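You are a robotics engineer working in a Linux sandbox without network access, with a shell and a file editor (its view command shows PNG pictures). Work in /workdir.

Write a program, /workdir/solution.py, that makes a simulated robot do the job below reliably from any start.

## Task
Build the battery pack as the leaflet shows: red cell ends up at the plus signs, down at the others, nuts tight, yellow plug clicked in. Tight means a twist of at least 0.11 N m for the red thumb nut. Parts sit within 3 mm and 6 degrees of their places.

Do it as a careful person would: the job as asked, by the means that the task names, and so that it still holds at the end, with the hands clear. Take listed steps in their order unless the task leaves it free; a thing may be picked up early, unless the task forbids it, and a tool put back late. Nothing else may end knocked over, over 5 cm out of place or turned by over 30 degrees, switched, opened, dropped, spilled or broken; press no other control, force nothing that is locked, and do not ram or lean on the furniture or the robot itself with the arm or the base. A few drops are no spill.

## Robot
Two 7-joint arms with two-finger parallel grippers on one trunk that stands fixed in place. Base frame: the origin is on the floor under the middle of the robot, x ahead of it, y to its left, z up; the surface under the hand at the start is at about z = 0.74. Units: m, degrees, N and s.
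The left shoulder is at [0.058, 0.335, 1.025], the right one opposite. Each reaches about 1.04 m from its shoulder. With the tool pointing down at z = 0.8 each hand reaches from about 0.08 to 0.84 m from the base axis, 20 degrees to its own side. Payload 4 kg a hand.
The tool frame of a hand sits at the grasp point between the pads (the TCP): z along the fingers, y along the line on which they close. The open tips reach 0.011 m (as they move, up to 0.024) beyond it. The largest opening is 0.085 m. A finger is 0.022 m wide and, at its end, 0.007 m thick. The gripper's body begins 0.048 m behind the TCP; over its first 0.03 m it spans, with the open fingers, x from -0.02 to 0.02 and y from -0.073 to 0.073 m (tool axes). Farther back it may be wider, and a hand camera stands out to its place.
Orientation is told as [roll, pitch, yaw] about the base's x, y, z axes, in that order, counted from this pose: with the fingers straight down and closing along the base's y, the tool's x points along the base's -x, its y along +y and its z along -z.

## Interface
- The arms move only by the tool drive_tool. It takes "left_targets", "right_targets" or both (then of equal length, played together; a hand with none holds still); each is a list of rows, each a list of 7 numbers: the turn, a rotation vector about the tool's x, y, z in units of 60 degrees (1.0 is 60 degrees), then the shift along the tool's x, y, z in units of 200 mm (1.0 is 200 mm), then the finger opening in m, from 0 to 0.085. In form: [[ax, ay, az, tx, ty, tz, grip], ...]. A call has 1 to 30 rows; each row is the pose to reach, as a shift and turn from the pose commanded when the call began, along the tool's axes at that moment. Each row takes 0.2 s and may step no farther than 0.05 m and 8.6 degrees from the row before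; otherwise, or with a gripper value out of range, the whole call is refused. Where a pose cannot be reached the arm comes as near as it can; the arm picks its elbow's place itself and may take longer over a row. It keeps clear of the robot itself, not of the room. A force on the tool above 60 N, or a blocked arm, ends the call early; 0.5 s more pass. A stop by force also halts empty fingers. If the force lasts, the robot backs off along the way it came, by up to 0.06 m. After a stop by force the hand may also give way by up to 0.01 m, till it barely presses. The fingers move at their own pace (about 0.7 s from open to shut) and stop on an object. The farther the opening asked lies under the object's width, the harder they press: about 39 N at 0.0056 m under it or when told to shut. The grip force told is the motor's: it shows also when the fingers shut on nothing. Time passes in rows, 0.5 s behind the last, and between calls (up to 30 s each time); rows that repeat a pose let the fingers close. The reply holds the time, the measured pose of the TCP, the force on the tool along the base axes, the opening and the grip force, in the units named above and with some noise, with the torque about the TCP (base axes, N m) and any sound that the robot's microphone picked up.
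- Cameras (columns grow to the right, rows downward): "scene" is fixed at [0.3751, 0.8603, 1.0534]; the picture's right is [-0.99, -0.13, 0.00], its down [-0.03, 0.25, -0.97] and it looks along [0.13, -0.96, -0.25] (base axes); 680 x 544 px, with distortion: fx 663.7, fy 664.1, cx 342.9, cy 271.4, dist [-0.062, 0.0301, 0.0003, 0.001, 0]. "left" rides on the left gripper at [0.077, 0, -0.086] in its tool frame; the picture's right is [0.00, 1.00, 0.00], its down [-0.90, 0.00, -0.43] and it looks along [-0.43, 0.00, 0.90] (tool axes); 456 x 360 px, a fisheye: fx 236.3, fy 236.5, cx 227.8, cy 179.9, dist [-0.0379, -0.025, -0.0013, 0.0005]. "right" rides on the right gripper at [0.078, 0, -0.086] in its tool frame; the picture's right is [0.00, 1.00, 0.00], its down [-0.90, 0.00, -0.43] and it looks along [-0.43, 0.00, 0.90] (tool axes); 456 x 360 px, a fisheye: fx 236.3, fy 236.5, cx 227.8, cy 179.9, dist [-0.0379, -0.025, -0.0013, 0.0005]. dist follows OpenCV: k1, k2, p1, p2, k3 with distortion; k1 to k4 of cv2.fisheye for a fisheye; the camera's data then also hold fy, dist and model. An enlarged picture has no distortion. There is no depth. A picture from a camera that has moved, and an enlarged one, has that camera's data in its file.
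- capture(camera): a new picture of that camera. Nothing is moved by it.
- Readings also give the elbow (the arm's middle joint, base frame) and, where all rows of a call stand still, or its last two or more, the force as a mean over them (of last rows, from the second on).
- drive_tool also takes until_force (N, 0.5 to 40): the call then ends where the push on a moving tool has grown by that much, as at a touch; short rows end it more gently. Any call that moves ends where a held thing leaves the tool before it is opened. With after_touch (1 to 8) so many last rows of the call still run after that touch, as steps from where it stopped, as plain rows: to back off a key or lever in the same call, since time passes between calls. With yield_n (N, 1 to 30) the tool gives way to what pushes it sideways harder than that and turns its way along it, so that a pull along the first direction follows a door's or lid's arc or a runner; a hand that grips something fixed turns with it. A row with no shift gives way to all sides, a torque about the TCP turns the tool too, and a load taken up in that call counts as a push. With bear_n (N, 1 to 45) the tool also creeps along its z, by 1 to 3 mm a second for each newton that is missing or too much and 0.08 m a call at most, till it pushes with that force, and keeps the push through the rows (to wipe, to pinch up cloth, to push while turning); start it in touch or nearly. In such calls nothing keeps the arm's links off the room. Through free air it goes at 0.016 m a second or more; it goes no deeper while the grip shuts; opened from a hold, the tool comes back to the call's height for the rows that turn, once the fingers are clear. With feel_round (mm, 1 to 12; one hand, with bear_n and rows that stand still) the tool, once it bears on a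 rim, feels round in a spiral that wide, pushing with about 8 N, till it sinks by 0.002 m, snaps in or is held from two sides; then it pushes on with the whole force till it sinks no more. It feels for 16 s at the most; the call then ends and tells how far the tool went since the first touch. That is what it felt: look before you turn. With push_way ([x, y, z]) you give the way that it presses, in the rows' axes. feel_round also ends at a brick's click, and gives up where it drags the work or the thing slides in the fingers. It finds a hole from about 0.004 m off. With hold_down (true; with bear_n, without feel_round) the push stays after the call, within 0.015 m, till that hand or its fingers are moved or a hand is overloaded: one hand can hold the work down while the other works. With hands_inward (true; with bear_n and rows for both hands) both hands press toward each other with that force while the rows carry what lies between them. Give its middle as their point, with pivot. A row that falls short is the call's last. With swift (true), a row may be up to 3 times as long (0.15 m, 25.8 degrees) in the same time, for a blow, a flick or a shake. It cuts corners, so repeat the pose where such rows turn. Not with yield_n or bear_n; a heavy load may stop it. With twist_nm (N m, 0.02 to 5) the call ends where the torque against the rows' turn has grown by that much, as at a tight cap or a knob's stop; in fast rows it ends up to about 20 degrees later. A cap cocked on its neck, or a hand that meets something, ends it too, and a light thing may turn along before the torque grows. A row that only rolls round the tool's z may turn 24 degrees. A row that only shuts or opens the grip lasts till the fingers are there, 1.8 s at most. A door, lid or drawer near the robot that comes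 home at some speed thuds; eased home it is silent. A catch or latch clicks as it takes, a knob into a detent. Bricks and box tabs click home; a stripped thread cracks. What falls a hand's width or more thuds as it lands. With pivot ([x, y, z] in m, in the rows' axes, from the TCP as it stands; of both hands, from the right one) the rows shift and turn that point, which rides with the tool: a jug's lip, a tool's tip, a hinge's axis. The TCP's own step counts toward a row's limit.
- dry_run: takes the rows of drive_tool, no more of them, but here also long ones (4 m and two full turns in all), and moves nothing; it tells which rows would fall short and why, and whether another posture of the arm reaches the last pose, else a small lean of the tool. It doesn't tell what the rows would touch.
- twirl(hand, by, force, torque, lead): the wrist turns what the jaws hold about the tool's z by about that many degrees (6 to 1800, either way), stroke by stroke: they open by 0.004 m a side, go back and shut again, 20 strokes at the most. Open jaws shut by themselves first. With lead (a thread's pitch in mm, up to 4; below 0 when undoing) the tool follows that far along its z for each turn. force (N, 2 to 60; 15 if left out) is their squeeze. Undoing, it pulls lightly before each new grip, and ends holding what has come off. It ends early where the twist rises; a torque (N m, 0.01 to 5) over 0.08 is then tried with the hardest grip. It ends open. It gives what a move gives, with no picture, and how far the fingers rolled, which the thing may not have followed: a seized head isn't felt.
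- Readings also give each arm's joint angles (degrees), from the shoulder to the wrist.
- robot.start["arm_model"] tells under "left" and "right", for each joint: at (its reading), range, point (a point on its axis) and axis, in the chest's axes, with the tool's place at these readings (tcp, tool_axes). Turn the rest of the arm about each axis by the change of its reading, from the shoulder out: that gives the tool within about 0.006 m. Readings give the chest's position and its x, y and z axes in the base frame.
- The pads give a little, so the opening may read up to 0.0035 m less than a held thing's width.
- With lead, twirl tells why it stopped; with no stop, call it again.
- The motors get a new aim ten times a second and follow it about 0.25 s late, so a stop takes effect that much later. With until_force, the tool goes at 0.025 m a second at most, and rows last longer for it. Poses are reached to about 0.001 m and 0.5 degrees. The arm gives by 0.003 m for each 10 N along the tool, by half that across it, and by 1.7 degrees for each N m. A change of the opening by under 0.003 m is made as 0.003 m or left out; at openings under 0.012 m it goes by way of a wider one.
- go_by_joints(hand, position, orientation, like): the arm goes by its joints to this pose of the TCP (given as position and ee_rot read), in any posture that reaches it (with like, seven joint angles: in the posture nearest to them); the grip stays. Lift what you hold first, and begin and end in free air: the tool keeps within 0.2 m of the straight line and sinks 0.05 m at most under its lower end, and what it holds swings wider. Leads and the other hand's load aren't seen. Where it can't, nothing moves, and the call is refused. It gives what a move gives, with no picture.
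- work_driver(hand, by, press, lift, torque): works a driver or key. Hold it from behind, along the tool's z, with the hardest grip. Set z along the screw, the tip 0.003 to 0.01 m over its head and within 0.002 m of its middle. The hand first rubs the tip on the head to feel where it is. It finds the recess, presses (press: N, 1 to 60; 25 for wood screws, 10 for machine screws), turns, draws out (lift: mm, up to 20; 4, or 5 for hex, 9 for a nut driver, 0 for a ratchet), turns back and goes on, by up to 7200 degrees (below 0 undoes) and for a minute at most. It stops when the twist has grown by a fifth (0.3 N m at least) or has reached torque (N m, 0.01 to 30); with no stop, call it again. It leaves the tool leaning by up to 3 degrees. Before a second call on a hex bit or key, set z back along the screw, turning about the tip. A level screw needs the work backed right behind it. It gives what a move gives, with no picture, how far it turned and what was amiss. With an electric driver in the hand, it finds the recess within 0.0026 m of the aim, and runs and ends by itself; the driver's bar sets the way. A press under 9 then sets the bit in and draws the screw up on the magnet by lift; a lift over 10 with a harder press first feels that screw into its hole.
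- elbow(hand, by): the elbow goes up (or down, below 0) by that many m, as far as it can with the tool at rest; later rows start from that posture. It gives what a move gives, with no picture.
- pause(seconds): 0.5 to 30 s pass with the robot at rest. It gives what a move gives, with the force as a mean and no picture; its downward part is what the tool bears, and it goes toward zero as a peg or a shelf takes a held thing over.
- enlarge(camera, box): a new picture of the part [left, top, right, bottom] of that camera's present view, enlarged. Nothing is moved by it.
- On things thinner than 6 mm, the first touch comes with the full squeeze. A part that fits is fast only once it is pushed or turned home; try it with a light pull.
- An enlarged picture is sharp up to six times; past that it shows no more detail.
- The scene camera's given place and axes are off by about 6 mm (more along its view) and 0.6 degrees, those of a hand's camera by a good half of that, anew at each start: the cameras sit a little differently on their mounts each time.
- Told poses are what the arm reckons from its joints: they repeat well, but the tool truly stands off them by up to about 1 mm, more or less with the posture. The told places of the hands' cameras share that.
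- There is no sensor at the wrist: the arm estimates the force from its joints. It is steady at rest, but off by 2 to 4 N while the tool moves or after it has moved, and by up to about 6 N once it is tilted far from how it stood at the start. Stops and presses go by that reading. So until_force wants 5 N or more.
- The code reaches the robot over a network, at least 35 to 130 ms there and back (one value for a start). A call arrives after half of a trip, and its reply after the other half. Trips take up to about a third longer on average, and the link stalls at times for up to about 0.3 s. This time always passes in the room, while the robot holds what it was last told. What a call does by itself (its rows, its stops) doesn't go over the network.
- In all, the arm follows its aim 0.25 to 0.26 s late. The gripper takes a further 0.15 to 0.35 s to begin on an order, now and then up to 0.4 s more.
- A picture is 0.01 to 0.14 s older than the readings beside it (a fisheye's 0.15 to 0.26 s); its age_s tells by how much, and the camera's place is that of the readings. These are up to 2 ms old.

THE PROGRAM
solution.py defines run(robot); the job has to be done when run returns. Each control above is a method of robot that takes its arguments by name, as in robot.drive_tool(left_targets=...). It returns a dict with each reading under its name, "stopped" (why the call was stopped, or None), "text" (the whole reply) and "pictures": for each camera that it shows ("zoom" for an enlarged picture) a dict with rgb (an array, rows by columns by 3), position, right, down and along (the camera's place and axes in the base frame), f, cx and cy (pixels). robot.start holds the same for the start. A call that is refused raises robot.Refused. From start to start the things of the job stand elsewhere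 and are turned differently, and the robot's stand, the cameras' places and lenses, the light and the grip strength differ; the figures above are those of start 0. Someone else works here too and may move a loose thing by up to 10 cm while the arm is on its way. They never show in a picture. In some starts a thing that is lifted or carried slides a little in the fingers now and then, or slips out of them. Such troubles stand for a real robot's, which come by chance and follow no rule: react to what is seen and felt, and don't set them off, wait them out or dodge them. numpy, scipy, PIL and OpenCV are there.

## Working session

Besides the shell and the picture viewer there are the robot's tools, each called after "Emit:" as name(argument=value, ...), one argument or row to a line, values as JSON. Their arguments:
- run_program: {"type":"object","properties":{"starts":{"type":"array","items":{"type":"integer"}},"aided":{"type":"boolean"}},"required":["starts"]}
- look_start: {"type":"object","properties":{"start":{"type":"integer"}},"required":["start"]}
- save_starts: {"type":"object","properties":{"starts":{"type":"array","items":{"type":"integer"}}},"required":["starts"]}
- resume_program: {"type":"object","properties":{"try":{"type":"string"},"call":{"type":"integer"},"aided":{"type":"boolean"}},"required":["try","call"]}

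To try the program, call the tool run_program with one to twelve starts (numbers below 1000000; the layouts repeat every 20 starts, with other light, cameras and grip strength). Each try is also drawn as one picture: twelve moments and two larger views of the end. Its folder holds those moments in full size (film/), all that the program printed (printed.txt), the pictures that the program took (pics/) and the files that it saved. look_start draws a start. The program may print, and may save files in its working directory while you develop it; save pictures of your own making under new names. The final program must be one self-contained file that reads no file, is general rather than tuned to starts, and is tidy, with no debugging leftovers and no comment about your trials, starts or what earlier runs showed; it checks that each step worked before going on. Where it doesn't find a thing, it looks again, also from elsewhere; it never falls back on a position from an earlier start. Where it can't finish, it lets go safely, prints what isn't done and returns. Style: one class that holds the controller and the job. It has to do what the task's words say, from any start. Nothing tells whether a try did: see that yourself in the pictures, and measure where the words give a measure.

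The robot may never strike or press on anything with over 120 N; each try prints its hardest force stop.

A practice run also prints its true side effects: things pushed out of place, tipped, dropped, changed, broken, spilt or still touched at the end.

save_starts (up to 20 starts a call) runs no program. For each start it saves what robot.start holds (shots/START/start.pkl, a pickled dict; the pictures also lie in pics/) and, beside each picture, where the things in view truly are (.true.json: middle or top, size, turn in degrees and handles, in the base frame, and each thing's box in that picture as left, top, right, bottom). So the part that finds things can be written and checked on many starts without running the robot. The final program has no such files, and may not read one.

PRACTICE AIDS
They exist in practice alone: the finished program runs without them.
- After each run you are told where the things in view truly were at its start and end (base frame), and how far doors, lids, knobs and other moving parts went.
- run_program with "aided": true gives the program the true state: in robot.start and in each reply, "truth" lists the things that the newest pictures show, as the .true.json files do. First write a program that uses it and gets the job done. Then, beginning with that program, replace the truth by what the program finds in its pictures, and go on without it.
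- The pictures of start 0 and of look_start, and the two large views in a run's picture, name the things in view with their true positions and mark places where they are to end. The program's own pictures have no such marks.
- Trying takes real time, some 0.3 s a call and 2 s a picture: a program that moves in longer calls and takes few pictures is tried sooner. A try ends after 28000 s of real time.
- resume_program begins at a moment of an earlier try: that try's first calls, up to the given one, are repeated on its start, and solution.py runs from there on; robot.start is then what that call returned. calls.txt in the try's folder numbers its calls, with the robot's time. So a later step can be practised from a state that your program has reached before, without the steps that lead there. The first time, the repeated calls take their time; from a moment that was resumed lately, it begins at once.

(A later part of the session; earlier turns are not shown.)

Emit:
run_program(
  starts=[310,513,518,501,500,509,511,517,519,505,512,502],
)

```text
start 310: the program ran to its end; ended at 1256 s after 532 calls; force stops 0; side effects: none; picture: runs/018_start310/film.png
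truly, at the start (base frame, m): green cell middle [0.364, 0.342, 0.759], turned -80.0 degrees; green cell middle [0.371, 0.3, 0.759], turned -80.0 degrees; green cell middle [0.379, 0.259, 0.759], turned -80.0 degrees; green cell middle [0.386, 0.217, 0.759], turned -80.0 degrees; green cell middle [0.393, 0.176, 0.759], turned -80.0 degrees; green cell middle [0.4, 0.135, 0.759], turned -80.0 degrees; grey cell frame middle [0.431, -0.187, 0.747], turned -81.0 degrees; copper link middle [0.759, -0.304, 0.748], turned -112.0 degrees; copper link middle [0.609, -0.355, 0.748], turned 2.0 degrees; copper link middle [0.393, -0.021, 0.748], turned -112.0 degrees; blue pack cover middle [0.532, -0.269, 0.747], turned -85.0 degrees; red thumb nut middle [0.441, 0.423, 0.746], turned -93.0 degrees; red thumb nut middle [0.492, 0.328, 0.746], turned -156.0 degrees; yellow arming plug middle [0.467, 0.249, 0.746], turned 23.0 degrees; cell holder middle [0.537, 0.01, 0.784], turned -85.0 degrees; leaflet middle [0.701, 0.051, 0.873], turned -85.0 degrees
truly, at the end (base frame, m): green cell middle [0.543, -0.043, 0.771], turned 4.0 degrees; green cell middle [0.538, 0.009, 0.771], turned 4.0 degrees; green cell middle [0.533, 0.061, 0.771], turned 7.0 degrees; green cell middle [0.54, -0.017, 0.771], turned -175.0 degrees; green cell middle [0.536, 0.034, 0.771], turned -174.0 degrees; green cell middle [0.531, 0.086, 0.771], turned -176.0 degrees; grey cell frame middle [0.537, 0.022, 0.791], turned -85.0 degrees; blue pack cover middle [0.537, 0.021, 0.805], turned -85.0 degrees; red thumb nut middle [0.545, -0.07, 0.818], turned -85.0 degrees; red thumb nut middle [0.528, 0.114, 0.818], turned -168.0 degrees; yellow arming plug middle [0.548, -0.093, 0.77], turned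 -84.0 degrees; cell board middle [0.382, 0.239, 0.745], turned -80.0 degrees; folded yellow club t-shirt middle [0.336, 0.671, 0.771], turned -83.0 degrees; folded yellow club t-shirt middle [0.339, 0.675, 0.75], turned -86.0 degrees; plug rest middle [0.526, 0.232, 0.746], turned -85.0 degrees; damper middle [0.402, -0.757, 0.8], turned -85.0 degrees
The pack is built.

start 513: the program ran to its end; ended at 1273 s after 533 calls; force stops 0; side effects: none; picture: runs/018_start513/film.png
truly, at the start (base frame, m): green cell middle [0.394, 0.327, 0.759], turned -99.0 degrees; green cell middle [0.388, 0.286, 0.759], turned -99.0 degrees; green cell middle [0.381, 0.245, 0.759], turned -99.0 degrees; green cell middle [0.375, 0.203, 0.759], turned -99.0 degrees; green cell middle [0.368, 0.162, 0.759], turned -99.0 degrees; green cell middle [0.362, 0.12, 0.759], turned -99.0 degrees; grey cell frame middle [0.372, -0.238, 0.747], turned -92.0 degrees; copper link middle [0.355, -0.419, 0.748], turned -104.0 degrees; copper link middle [0.679, -0.395, 0.748], turned 121.0 degrees; copper link middle [0.599, -0.37, 0.748], turned -4.0 degrees; blue pack cover middle [0.434, -0.335, 0.747], turned -88.0 degrees; red thumb nut middle [0.486, 0.253, 0.746], turned 38.0 degrees; red thumb nut middle [0.552, 0.206, 0.746], turned -61.0 degrees; yellow arming plug middle [0.577, 0.122, 0.746], turned -59.0 degrees; cell holder middle [0.49, -0.069, 0.784], turned -92.0 degrees; cell board middle [0.378, 0.224, 0.745], turned -99.0 degrees
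truly, at the end (base frame, m): green cell middle [0.488, -0.123, 0.771], turned -2.0 degrees; green cell middle [0.49, -0.07, 0.771], turned -1.0 degrees; green cell middle [0.491, -0.019, 0.771], turned -3.0 degrees; green cell middle [0.489, -0.097, 0.771], turned 178.0 degrees; green cell middle [0.491, -0.044, 0.771], turned 178.0 degrees; green cell middle [0.492, 0.008, 0.771], turned 177.0 degrees; grey cell frame middle [0.49, -0.057, 0.791], turned -92.0 degrees; blue pack cover middle [0.49, -0.057, 0.805], turned -92.0 degrees; red thumb nut middle [0.487, -0.149, 0.818], turned 26.0 degrees; red thumb nut middle [0.493, 0.035, 0.818], turned -80.0 degrees; yellow arming plug middle [0.487, -0.173, 0.77], turned -91.0 degrees; folded yellow club t-shirt middle [0.37, 0.612, 0.771], turned -90.0 degrees; folded yellow club t-shirt middle [0.373, 0.616, 0.75], turned -93.0 degrees; cell board middle [0.378, 0.224, 0.745], turned -99.0 degrees; plug rest middle [0.506, 0.153, 0.746], turned -92.0 degrees; red coil spring middle [0.42, -0.805, 0.769], turned -92.0 degrees
The pack is built.

start 518: the program ran to its end; ended at 1749 s after 769 calls; force stops 0; side effects: none; picture: runs/018_start518/film.png
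truly, at the start (base frame, m): green cell middle [0.46, 0.268, 0.759], turned -100.0 degrees; green cell middle [0.453, 0.226, 0.759], turned -100.0 degrees; green cell middle [0.446, 0.185, 0.759], turned -100.0 degrees; green cell middle [0.438, 0.144, 0.759], turned -100.0 degrees; green cell middle [0.431, 0.102, 0.759], turned -100.0 degrees; green cell middle [0.424, 0.061, 0.759], turned -100.0 degrees; grey cell frame middle [0.379, -0.211, 0.747], turned -78.0 degrees; copper link middle [0.635, -0.408, 0.748], turned 45.0 degrees; copper link middle [0.393, -0.074, 0.748], turned -14.0 degrees; copper link middle [0.646, -0.283, 0.748], turned 92.0 degrees; blue pack cover middle [0.486, -0.283, 0.747], turned 86.0 degrees; red thumb nut middle [0.553, 0.426, 0.746], turned 17.0 degrees; red thumb nut middle [0.703, 0.231, 0.746], turned 9.0 degrees; yellow arming plug middle [0.616, 0.165, 0.746], turned -137.0 degrees; cell holder middle [0.522, -0.026, 0.784], turned -96.0 degrees; plug rest middle [0.553, 0.194, 0.746], turned -96.0 degrees
truly, at the end (base frame, m): green cell middle [0.522, -0.027, 0.771], turned -5.0 degrees; green cell middle [0.527, 0.025, 0.771], turned -6.0 degrees; green cell middle [0.52, -0.053, 0.771], turned 175.0 degrees; green cell middle [0.525, -0.001, 0.771], turned 176.0 degrees; green cell middle [0.53, 0.051, 0.771], turned 175.0 degrees; green cell middle [0.517, -0.079, 0.771], turned -6.0 degrees; grey cell frame middle [0.524, -0.014, 0.791], turned -96.0 degrees; blue pack cover middle [0.524, -0.014, 0.805], turned 84.0 degrees; red thumb nut middle [0.514, -0.105, 0.818], turned 20.0 degrees; red thumb nut middle [0.532, 0.078, 0.818], turned 152.0 degrees; yellow arming plug middle [0.512, -0.129, 0.77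], turned -95.0 degrees; folded yellow club t-shirt middle [0.45, 0.661, 0.771], turned -94.0 degrees; folded yellow club t-shirt middle [0.454, 0.665, 0.75], turned -97.0 degrees; cell board middle [0.442, 0.164, 0.745], turned -100.0 degrees; plug rest middle [0.553, 0.194, 0.746], turned -96.0 degrees; red coil spring middle [0.4, -0.756, 0.769], turned -96.0 degrees
Trouble: the left hand met something on its way to the nut.
Trouble: the right hand met something on its way to the nut.
Trouble: no nut was found that can be picked up.
The pack is built.

start 501: the program ran to its end; ended at 1318 s after 565 calls; force stops 0; side effects: none; picture: runs/018_start501/film.png
truly, at the start (base frame, m): green cell middle [0.368, 0.306, 0.759], turned -100.0 degrees; green cell middle [0.36, 0.264, 0.759], turned -100.0 degrees; green cell middle [0.353, 0.223, 0.759], turned -100.0 degrees; green cell middle [0.346, 0.181, 0.759], turned -100.0 degrees; green cell middle [0.339, 0.14, 0.759], turned -100.0 degrees; green cell middle [0.331, 0.099, 0.759], turned -100.0 degrees; grey cell frame middle [0.312, -0.19, 0.747], turned -106.0 degrees; copper link middle [0.536, -0.166, 0.748], turned 136.0 degrees; copper link middle [0.579, -0.387, 0.748], turned -96.0 degrees; copper link middle [0.497, -0.413, 0.748], turned 79.0 degrees; blue pack cover middle [0.47, -0.273, 0.747], turned 166.0 degrees; red thumb nut middle [0.506, 0.365, 0.746], turned -36.0 degrees; red thumb nut middle [0.476, 0.285, 0.746], turned -147.0 degrees; yellow arming plug middle [0.463, 0.166, 0.746], turned -8.0 degrees; plug rest middle [0.497, 0.209, 0.746], turned -95.0 degrees; leaflet middle [0.694, -0.022, 0.873], turned -95.0 degrees
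truly, at the end (base frame, m): green cell middle [0.465, -0.065, 0.771], turned -5.0 degrees; green cell middle [0.47, -0.013, 0.771], turned -5.0 degrees; green cell middle [0.474, 0.038, 0.771], turned -4.0 degrees; green cell middle [0.468, -0.04, 0.771], turned 175.0 degrees; green cell middle [0.472, 0.012, 0.771], turned 175.0 degrees; green cell middle [0.476, 0.065, 0.771], turned 174.0 degrees; grey cell frame middle [0.471, 0.0, 0.791], turned -95.0 degrees; blue pack cover middle [0.47, 0.0, 0.805], turned -95.0 degrees; red thumb nut middle [0.463, -0.092, 0.818], turned -26.0 degrees; red thumb nut middle [0.478, 0.091, 0.818], turned -126.0 degrees; yellow arming plug middle [0.462, -0.116, 0.77], turned -94.0 degrees; folded yellow club t-shirt middle [0.385, 0.674, 0.771], turned -93.0 degrees; cell board middle [0.35, 0.202, 0.745], turned -100.0 degrees; folded yellow club t-shirt middle [0.389, 0.678, 0.75], turned -96.0 degrees; plug rest middle [0.497, 0.209, 0.746], turned -95.0 degrees; red coil spring middle [0.362, -0.744, 0.769], turned -95.0 degrees
The pack is built.

start 500: the program ran to its end; ended at 1339 s after 567 calls; force stops 0; side effects: none; picture: runs/018_start500/film.png
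truly, at the start (base frame, m): green cell middle [0.493, 0.286, 0.759], turned -98.0 degrees; green cell middle [0.487, 0.245, 0.759], turned -98.0 degrees; green cell middle [0.482, 0.203, 0.759], turned -98.0 degrees; green cell middle [0.476, 0.162, 0.759], turned -98.0 degrees; green cell middle [0.47, 0.12, 0.759], turned -98.0 degrees; green cell middle [0.464, 0.078, 0.759], turned -98.0 degrees; grey cell frame middle [0.446, -0.28, 0.747], turned -78.0 degrees; copper link middle [0.687, 0.019, 0.748], turned 4.0 degrees; copper link middle [0.73, -0.351, 0.748], turned 39.0 degrees; copper link middle [0.48, 0.009, 0.748], turned 22.0 degrees; blue pack cover middle [0.576, -0.319, 0.747], turned -99.0 degrees; red thumb nut middle [0.599, 0.343, 0.746], turned 83.0 degrees; red thumb nut middle [0.709, 0.273, 0.746], turned 20.0 degrees; yellow arming plug middle [0.564, 0.188, 0.746], turned -127.0 degrees; cell board middle [0.479, 0.182, 0.745], turned -98.0 degrees; plug rest middle [0.632, 0.186, 0.746], turned -95.0 degrees
truly, at the end (base frame, m): green cell middle [0.597, -0.087, 0.771], turned -4.0 degrees; green cell middle [0.603, -0.035, 0.771], turned -5.0 degrees; green cell middle [0.6, -0.06, 0.771], turned 175.0 degrees; green cell middle [0.61, 0.043, 0.771], turned 175.0 degrees; grey cell frame middle [0.603, -0.021, 0.791], turned -95.0 degrees; blue pack cover middle [0.604, -0.021, 0.805], turned -95.0 degrees; red thumb nut middle [0.595, -0.113, 0.818], turned 138.0 degrees; red thumb nut middle [0.612, 0.07, 0.818], turned 9.0 degrees; yellow arming plug middle [0.593, -0.137, 0.77], turned -94.0 degrees; cell board middle [0.479, 0.182, 0.745], turned -98.0 degrees; damper middle [0.329, -0.764, 0.8], turned -95.0 degrees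; damper middle [0.393, -0.769, 0.8], turned -95.0 degrees; red coil spring middle [0.487, -0.765, 0.769], turned -95.0 degrees; plug rest middle [0.632, 0.186, 0.746], turned -95.0 degrees; bleeding block middle [0.358, -0.798, 0.749], turned -95.0 degrees
The pack is built.

start 509: the program ran to its end; ended at 819 s after 422 calls; force stops 0; side effects: none; picture: runs/018_start509/film.png
truly, at the start (base frame, m): green cell middle [0.616, 0.32, 0.759], turned -94.0 degrees; green cell middle [0.614, 0.278, 0.759], turned -94.0 degrees; green cell middle [0.611, 0.236, 0.759], turned -94.0 degrees; green cell middle [0.608, 0.194, 0.759], turned -94.0 degrees; green cell middle [0.606, 0.152, 0.759], turned -94.0 degrees; green cell middle [0.603, 0.111, 0.759], turned -94.0 degrees; grey cell frame middle [0.529, -0.321, 0.747], turned -97.0 degrees; copper link middle [0.754, -0.235, 0.748], turned -133.0 degrees; copper link middle [0.548, -0.179, 0.748], turned 67.0 degrees; copper link middle [0.739, -0.325, 0.748], turned -139.0 degrees; blue pack cover middle [0.662, -0.302, 0.747], turned -102.0 degrees; red thumb nut middle [0.824, 0.341, 0.746], turned 122.0 degrees; red thumb nut middle [0.71, 0.244, 0.746], turned 119.0 degrees; yellow arming plug middle [0.803, 0.136, 0.746], turned -37.0 degrees; cell board middle [0.61, 0.215, 0.745], turned -94.0 degrees; plug rest middle [0.75, 0.173, 0.746], turned -97.0 degrees
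truly, at the end (base frame, m): green cell middle [0.713, -0.047, 0.771], turned -4.0 degrees; green cell middle [0.71, -0.073, 0.771], turned 172.0 degrees; green cell middle [0.691, 0.218, 0.762], turned -64.0 degrees; green cell middle [0.72, 0.004, 0.771], turned 153.0 degrees; green cell middle [0.716, -0.022, 0.771], turned 172.0 degrees; green cell middle [0.723, 0.03, 0.771], turned 173.0 degrees; grey cell frame middle [0.529, -0.321, 0.747], turned -97.0 degrees; copper link middle [0.754, -0.235, 0.748], turned -133.0 degrees; copper link middle [0.548, -0.179, 0.748], turned 67.0 degrees; copper link middle [0.739, -0.325, 0.748], turned -139.0 degrees; blue pack cover middle [0.662, -0.302, 0.747], turned -102.0 degrees; red thumb nut middle [0.824, 0.341, 0.746], turned 122.0 degrees; red thumb nut middle [0.71, 0.244, 0.746], turned 119.0 degrees; yellow arming plug middle [0.803, 0.136, 0.746], turned -37.0 degrees; damper middle [0.416, -0.766, 0.8], turned -97.0 degrees; cell board middle [0.61, 0.215, 0.745], turned -94.0 degrees
Trouble: the cell slipped out of the left hand.
Trouble: the cell slipped out of the left hand.
Trouble: the cell slipped out of the left hand.
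Trouble: no cell was found that can be picked up.
Trouble: no cell was found that can be picked up.
Trouble: no cell was found that can be picked up.
Trouble: no cell was found that can be picked up.
Trouble: no cell was found that can be picked up.
Trouble: no cell was found that can be picked up.
Not fitted: cell, frame, link, link, link, cover, nut, nut, plug.

start 511: the program ran to its end; ended at 1263 s after 542 calls; force stops 0; side effects: none; picture: runs/018_start511/film.png
truly, at the start (base frame, m): green cell middle [0.344, 0.314, 0.759], turned -81.0 degrees; green cell middle [0.351, 0.273, 0.759], turned -81.0 degrees; green cell middle [0.357, 0.231, 0.759], turned -81.0 degrees; green cell middle [0.364, 0.19, 0.759], turned -81.0 degrees; green cell middle [0.37, 0.148, 0.759], turned -81.0 degrees; green cell middle [0.376, 0.107, 0.759], turned -81.0 degrees; grey cell frame middle [0.389, -0.195, 0.747], turned -85.0 degrees; copper link middle [0.576, -0.006, 0.748], turned -47.0 degrees; copper link middle [0.551, -0.165, 0.748], turned 61.0 degrees; copper link middle [0.652, -0.343, 0.748], turned 147.0 degrees; blue pack cover middle [0.488, -0.298, 0.747], turned -77.0 degrees; red thumb nut middle [0.568, 0.27, 0.746], turned -175.0 degrees; red thumb nut middle [0.436, 0.266, 0.746], turned -3.0 degrees; yellow arming plug middle [0.437, 0.218, 0.748], turned 173.0 degrees; cell holder middle [0.498, 0.053, 0.784], turned -86.0 degrees; plug rest middle [0.491, 0.275, 0.746], turned -86.0 degrees
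truly, at the end (base frame, m): green cell middle [0.495, 0.104, 0.771], turned 4.0 degrees; green cell middle [0.501, 0.026, 0.771], turned -175.0 degrees; green cell middle [0.497, 0.078, 0.771], turned -177.0 degrees; green cell middle [0.493, 0.13, 0.771], turned -178.0 degrees; green cell middle [0.503, 0.0, 0.771], turned -159.0 degrees; green cell middle [0.499, 0.052, 0.771], turned 5.0 degrees; grey cell frame middle [0.497, 0.065, 0.791], turned -85.0 degrees; blue pack cover middle [0.498, 0.065, 0.805], turned 95.0 degrees; red thumb nut middle [0.505, -0.027, 0.818], turned -107.0 degrees; red thumb nut middle [0.491, 0.157, 0.818], turned 32.0 degrees; yellow arming plug middle [0.507, -0.051, 0.77], turned -85.0 degrees; plug rest middle [0.491, 0.275, 0.746], turned -86.0 degrees; cell board middle [0.36, 0.21, 0.745], turned -81.0 degrees; damper middle [0.415, -0.707, 0.8], turned -86.0 degrees; damper middle [0.351, -0.712, 0.8], turned -86.0 degrees; red coil spring middle [0.506, -0.687, 0.769], turned -86.0 degrees
Trouble: the cell slipped out of the left hand.
The pack is built.

start 517: the program ran to its end; ended at 1371 s after 677 calls; force stops 0; side effects: none; picture: runs/018_start517/film.png
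truly, at the start (base frame, m): green cell middle [0.525, 0.289, 0.759], turned -96.0 degrees; green cell middle [0.52, 0.248, 0.759], turned -96.0 degrees; green cell middle [0.515, 0.206, 0.759], turned -96.0 degrees; green cell middle [0.51, 0.164, 0.759], turned -96.0 degrees; green cell middle [0.506, 0.122, 0.759], turned -96.0 degrees; green cell middle [0.501, 0.081, 0.759], turned -96.0 degrees; grey cell frame middle [0.524, -0.451, 0.747], turned 93.0 degrees; copper link middle [0.457, -0.121, 0.748], turned -180.0 degrees; copper link middle [0.425, -0.282, 0.748], turned 95.0 degrees; copper link middle [0.423, -0.177, 0.748], turned 85.0 degrees; blue pack cover middle [0.687, -0.422, 0.747], turned 179.0 degrees; red thumb nut middle [0.713, 0.343, 0.746], turned 104.0 degrees; red thumb nut middle [0.639, 0.254, 0.746], turned 116.0 degrees; yellow arming plug middle [0.594, 0.087, 0.746], turned 89.0 degrees; cell board middle [0.513, 0.185, 0.745], turned -96.0 degrees; plug rest middle [0.604, 0.125, 0.746], turned -92.0 degrees
truly, at the end (base frame, m): green cell middle [0.584, -0.149, 0.771], turned -1.0 degrees; green cell middle [0.586, -0.097, 0.771], turned -4.0 degrees; green cell middle [0.588, -0.045, 0.771], turned 1.0 degrees; green cell middle [0.584, -0.123, 0.771], turned 178.0 degrees; green cell middle [0.587, -0.072, 0.771], turned 177.0 degrees; green cell middle [0.589, -0.019, 0.771], turned -169.0 degrees; grey cell frame middle [0.586, -0.084, 0.791], turned 88.0 degrees; blue pack cover middle [0.587, -0.084, 0.805], turned -92.0 degrees; red thumb nut middle [0.508, -0.09, 0.748], turned -2.0 degrees; red thumb nut middle [0.59, 0.008, 0.818], turned 116.0 degrees; yellow arming plug middle [0.594, 0.087, 0.746],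 turned 89.0 degrees; folded yellow club t-shirt middle [0.474, 0.586, 0.771], turned -91.0 degrees; folded yellow club t-shirt middle [0.477, 0.59, 0.75], turned -94.0 degrees; cell board middle [0.513, 0.185, 0.745], turned -96.0 degrees
Trouble: the cell slipped out of the left hand.
Trouble: the cell can't be made out in the left hand.
Trouble: the cell can't be made out in the left hand.
Trouble: the link slipped out of the right hand.
Trouble: the nut slipped out of the left hand.
Trouble: the left arm is at its limit.
Trouble: the left arm is at its limit.
Trouble: the nut is no longer where it was.
Trouble: the nut is no longer where it was.
Trouble: the right hand met something on its way to the nut.
Trouble: the nut is no longer where it was.
Not fitted: nut, plug.

start 519: the program ran to its end; ended at 1285 s after 542 calls; force stops 0; side effects: none; picture: runs/018_start519/film.png
truly, at the start (base frame, m): green cell middle [0.433, 0.319, 0.759], turned -88.0 degrees; green cell middle [0.434, 0.277, 0.759], turned -88.0 degrees; green cell middle [0.436, 0.235, 0.759], turned -88.0 degrees; green cell middle [0.437, 0.194, 0.759], turned -88.0 degrees; green cell middle [0.438, 0.152, 0.759], turned -88.0 degrees; green cell middle [0.44, 0.11, 0.759], turned -88.0 degrees; grey cell frame middle [0.471, -0.267, 0.747], turned -79.0 degrees; copper link middle [0.672, -0.386, 0.748], turned -112.0 degrees; copper link middle [0.676, -0.08, 0.748], turned -45.0 degrees; copper link middle [0.64, -0.242, 0.748], turned -71.0 degrees; blue pack cover middle [0.578, -0.241, 0.747], turned -90.0 degrees; red thumb nut middle [0.527, 0.428, 0.746], turned 172.0 degrees; red thumb nut middle [0.521, 0.356, 0.746], turned -17.0 degrees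; yellow arming plug middle [0.646, 0.184, 0.746], turned 31.0 degrees; cell board middle [0.436, 0.215, 0.745], turned -88.0 degrees; cell holder middle [0.578, 0.009, 0.784], turned -83.0 degrees
truly, at the end (base frame, m): green cell middle [0.578, 0.008, 0.771], turned 5.0 degrees; green cell middle [0.573, 0.06, 0.771], turned 7.0 degrees; green cell middle [0.582, -0.018, 0.771], turned -175.0 degrees; green cell middle [0.576, 0.034, 0.771], turned -174.0 degrees; green cell middle [0.57, 0.086, 0.771], turned -174.0 degrees; green cell middle [0.584, -0.044, 0.771], turned 7.0 degrees; grey cell frame middle [0.577, 0.021, 0.791], turned -83.0 degrees; blue pack cover middle [0.577, 0.022, 0.805], turned -83.0 degrees; red thumb nut middle [0.587, -0.07, 0.818], turned 173.0 degrees; red thumb nut middle [0.566, 0.113, 0.818], turned 8.0 degrees; yellow arming plug middle [0.59, -0.094, 0.77], turned -83.0 degrees; folded yellow club t-shirt middle [0.363, 0.666, 0.771], turned -82.0 degrees; cell board middle [0.436, 0.215, 0.745], turned -88.0 degrees; folded yellow club t-shirt middle [0.366, 0.671, 0.75], turned -85.0 degrees; plug rest middle [0.562, 0.231, 0.746], turned -83.0 degrees; damper middle [0.458, -0.761, 0.8], turned -83.0 degrees
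The pack is built.

start 505: the program ran to its end; ended at 1490 s after 670 calls; force stops 0; side effects: none; picture: runs/018_start505/film.png
truly, at the start (base frame, m): green cell middle [0.44, 0.346, 0.759], turned -89.0 degrees; green cell middle [0.44, 0.304, 0.759], turned -89.0 degrees; green cell middle [0.441, 0.262, 0.759], turned -89.0 degrees; green cell middle [0.442, 0.22, 0.759], turned -89.0 degrees; green cell middle [0.443, 0.178, 0.759], turned -89.0 degrees; green cell middle [0.444, 0.136, 0.759], turned -89.0 degrees; grey cell frame middle [0.455, -0.281, 0.747], turned -77.0 degrees; copper link middle [0.458, -0.021, 0.748], turned -110.0 degrees; copper link middle [0.518, -0.435, 0.748], turned 37.0 degrees; copper link middle [0.679, -0.359, 0.748], turned 13.0 degrees; blue pack cover middle [0.563, -0.28, 0.747], turned -76.0 degrees; red thumb nut middle [0.661, 0.273, 0.746], turned 114.0 degrees; red thumb nut middle [0.513, 0.223, 0.746], turned 130.0 degrees; yellow arming plug middle [0.74, 0.19, 0.746], turned -38.0 degrees; cell board middle [0.442, 0.241, 0.745], turned -89.0 degrees; cell holder middle [0.58, 0.001, 0.784], turned -88.0 degrees
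truly, at the end (base frame, m): green cell middle [0.582, -0.053, 0.771], turned 3.0 degrees; green cell middle [0.58, -0.001, 0.771], turned 3.0 degrees; green cell middle [0.578, 0.052, 0.771], turned 2.0 degrees; green cell middle [0.581, -0.027, 0.771], turned 178.0 degrees; green cell middle [0.579, 0.025, 0.771], turned -170.0 degrees; green cell middle [0.577, 0.078, 0.771], turned 179.0 degrees; grey cell frame middle [0.579, 0.013, 0.791], turned -88.0 degrees; blue pack cover middle [0.58, 0.013, 0.805], turned 92.0 degrees; red thumb nut middle [0.583, -0.079, 0.818], turned 127.0 degrees; red thumb nut middle [0.576, 0.105, 0.818], turned 159.0 degrees; yellow arming plug middle [0.584, -0.103, 0.77], turned -87.0 degrees; cell board middle [0.442, 0.241, 0.745], turned -89.0 degrees; plug rest middle [0.581, 0.223, 0.746], turned -88.0 degrees; damper middle [0.466, -0.755, 0.8], turned -88.0 degrees; red coil spring middle [0.559, -0.738, 0.769], turned -88.0 degrees; bleeding block middle [0.435, -0.788, 0.749], turned -88.0 degrees
Trouble: the right camera couldn't be calibrated.
Trouble: the left hand missed the plug.
Trouble: the left hand missed the plug.
Trouble: the left hand missed the plug.
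Trouble: the left hand missed the plug.
Trouble: the left hand missed the plug.
The pack is built.

start 512: the program ran to its end; ended at 1392 s after 564 calls; force stops 0; side effects: none; picture: runs/018_start512/film.png
truly, at the start (base frame, m): green cell middle [0.533, 0.295, 0.759], turned -85.0 degrees; green cell middle [0.536, 0.253, 0.759], turned -85.0 degrees; green cell middle [0.54, 0.212, 0.759], turned -85.0 degrees; green cell middle [0.544, 0.17, 0.759], turned -85.0 degrees; green cell middle [0.548, 0.128, 0.759], turned -85.0 degrees; green cell middle [0.552, 0.086, 0.759], turned -85.0 degrees; grey cell frame middle [0.597, -0.304, 0.747], turned 100.0 degrees; copper link middle [0.781, -0.265, 0.748], turned 142.0 degrees; copper link middle [0.746, 0.025, 0.748], turned 29.0 degrees; copper link middle [0.708, -0.326, 0.748], turned 73.0 degrees; blue pack cover middle [0.832, -0.456, 0.747], turned -159.0 degrees; red thumb nut middle [0.692, 0.259, 0.746], turned 65.0 degrees; red thumb nut middle [0.609, 0.262, 0.746], turned -63.0 degrees; yellow arming plug middle [0.74, 0.139, 0.746], turned 137.0 degrees; cell board middle [0.542, 0.191, 0.745], turned -85.0 degrees; cell holder middle [0.681, -0.045, 0.784], turned -85.0 degrees
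truly, at the end (base frame, m): green cell middle [0.686, -0.098, 0.771], turned 5.0 degrees; green cell middle [0.676, 0.006, 0.771], turned 7.0 degrees; green cell middle [0.674, 0.032, 0.771], turned -174.0 degrees; grey cell frame middle [0.68, -0.034, 0.791], turned 95.0 degrees; blue pack cover middle [0.68, -0.033, 0.805], turned -85.0 degrees; red thumb nut middle [0.671, 0.058, 0.818], turned 49.0 degrees; yellow arming plug middle [0.691, -0.149, 0.77], turned -84.0 degrees; folded yellow club t-shirt middle [0.48, 0.616, 0.771], turned -83.0 degrees; folded yellow club t-shirt middle [0.483, 0.62, 0.75], turned -86.0 degrees; cell board middle [0.542, 0.191, 0.745], turned -85.0 degrees
Trouble: the link is no longer where it was.
The pack is built.

start 502: the program ran to its end; ended at 1244 s after 534 calls; force stops 0; side effects: none; picture: runs/018_start502/film.png
truly, at the start (base frame, m): green cell middle [0.419, 0.324, 0.759], turned -94.0 degrees; green cell middle [0.416, 0.282, 0.759], turned -94.0 degrees; green cell middle [0.413, 0.24, 0.759], turned -94.0 degrees; green cell middle [0.41, 0.198, 0.759], turned -94.0 degrees; green cell middle [0.407, 0.156, 0.759], turned -94.0 degrees; green cell middle [0.404, 0.114, 0.759], turned -94.0 degrees; grey cell frame middle [0.438, -0.092, 0.747], turned -88.0 degrees; copper link middle [0.609, -0.164, 0.748], turned 112.0 degrees; copper link middle [0.385, -0.05, 0.748], turned 85.0 degrees; copper link middle [0.621, -0.36, 0.748], turned 132.0 degrees; blue pack cover middle [0.506, -0.331, 0.747], turned -100.0 degrees; red thumb nut middle [0.501, 0.281, 0.746], turned 167.0 degrees; red thumb nut middle [0.657, 0.215, 0.746], turned -58.0 degrees; yellow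 arming plug middle [0.504, 0.189, 0.746], turned 79.0 degrees; cell board middle [0.412, 0.219, 0.745], turned -94.0 degrees; cell holder middle [0.549, -0.04, 0.784], turned -91.0 degrees
truly, at the end (base frame, m): green cell middle [0.548, -0.092, 0.771], turned -2.0 degrees; green cell middle [0.549, -0.041, 0.771], turned -3.0 degrees; green cell middle [0.551, 0.011, 0.771], turned -2.0 degrees; green cell middle [0.549, -0.067, 0.771], turned 180.0 degrees; green cell middle [0.55, -0.015, 0.771], turned 174.0 degrees; green cell middle [0.551, 0.037, 0.771], turned 178.0 degrees; grey cell frame middle [0.549, -0.027, 0.791], turned -91.0 degrees; blue pack cover middle [0.549, -0.028, 0.805], turned -91.0 degrees; red thumb nut middle [0.547, -0.12, 0.818], turned 168.0 degrees; red thumb nut middle [0.551, 0.064, 0.818], turned -29.0 degrees; yellow arming plug middle [0.547, -0.144, 0.77], turned -91.0 degrees; folded yellow club t-shirt middle [0.426, 0.64, 0.771], turned -90.0 degrees; cell board middle [0.412, 0.219, 0.745], turned -94.0 degrees; folded yellow club t-shirt middle [0.429, 0.644, 0.75], turned -93.0 degrees; plug rest middle [0.564, 0.182, 0.746], turned -91.0 degrees; damper middle [0.389, -0.787, 0.8], turned -91.0 degrees
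The pack is built.
```

```bash
cd /workdir && grep -n "PRINT\|=== STEP\|PICK" runs/018_start509/log.txt | cut -c1-220
```

```text
29:=== STEP cell [-65.00 0.00 31.00 | 0.0 -90.0 0.0] after call 49 t 94 cpu 3
40:PICK cell [602.68 110.22 760.35 | 0.0 0.0 -4.1] left cost 14.6 [-14.50 0.00 18.37 | 0.0 0.0 0.0]
78:=== STEP cell [-13.00 0.00 31.00 | 0.0 -90.0 0.0] after call 89 t 179 cpu 5
88:PICK cell [605.52 152.09 760.35 | 0.0 0.0 -4.2] left cost 15.7 [-14.50 0.00 18.37 | 0.0 0.0 0.0]
126:=== STEP cell [39.00 0.00 31.00 | 0.0 -90.0 0.0] after call 128 t 255 cpu 7
136:PICK cell [608.31 194.10 760.12 | 0.0 0.0 -4.1] left cost 25.2 [-17.26 0.00 19.67 | 0.0 -8.0 0.0]
147:PRINT Trouble: the cell slipped out of the left hand.
155:PICK cell [611.13 235.92 760.23 | 0.0 0.0 -4.1] left cost 33.8 [-17.26 0.00 19.67 | 0.0 -8.0 0.0]
166:PRINT Trouble: the cell slipped out of the left hand.
174:PICK cell [613.48 277.96 760.41 | 0.0 0.0 -4.1] left cost 40.4 [-14.50 0.00 18.37 | 0.0 0.0 0.0]
213:=== STEP cell [-39.00 0.00 31.80 | -127.3 -0.0 127.3] after call 200 t 386 cpu 9
247:PICK cell [649.19 144.61 762.67 | 26.3 86.4 -26.7] left cost 37.0 [-13.83 -5.83 -9.91 | 143.6 -11.9 -46.3]
268:PICK cell [638.72 -27.26 752.13 | -0.0 -0.0 -97.4] left cost 1.5 [14.50 -0.00 18.37 | 0.0 0.0 180.0]
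279:PRINT Trouble: the cell slipped out of the left hand.
286:PICK cell [653.11 -38.48 751.55 | 0.0 0.0 50.4] left cost 26.9 [14.50 -0.00 18.37 | 0.0 0.0 180.0]
326:=== STEP cell [13.00 0.00 31.80 | -127.3 -0.0 127.3] after call 282 t 543 cpu 14
340:PICK cell [616.34 319.73 760.59 | 0.0 0.0 -4.1] left cost 5.2 [14.50 -0.00 18.37 | 0.0 0.0 180.0]
378:=== STEP cell [65.00 0.00 31.80 | -127.3 -0.0 127.3] after call 325 t 619 cpu 15
398:PRINT Trouble: no cell was found that can be picked up.
413:PRINT Trouble: no cell was found that can be picked up.
428:PRINT Trouble: no cell was found that can be picked up.
445:PRINT Trouble: no cell was found that can be picked up.
462:PRINT Trouble: no cell was found that can be picked up.
479:PRINT Trouble: no cell was found that can be picked up.
480:PRINT Not fitted: cell, frame, link, link, link, cover, nut, nut, plug.
```

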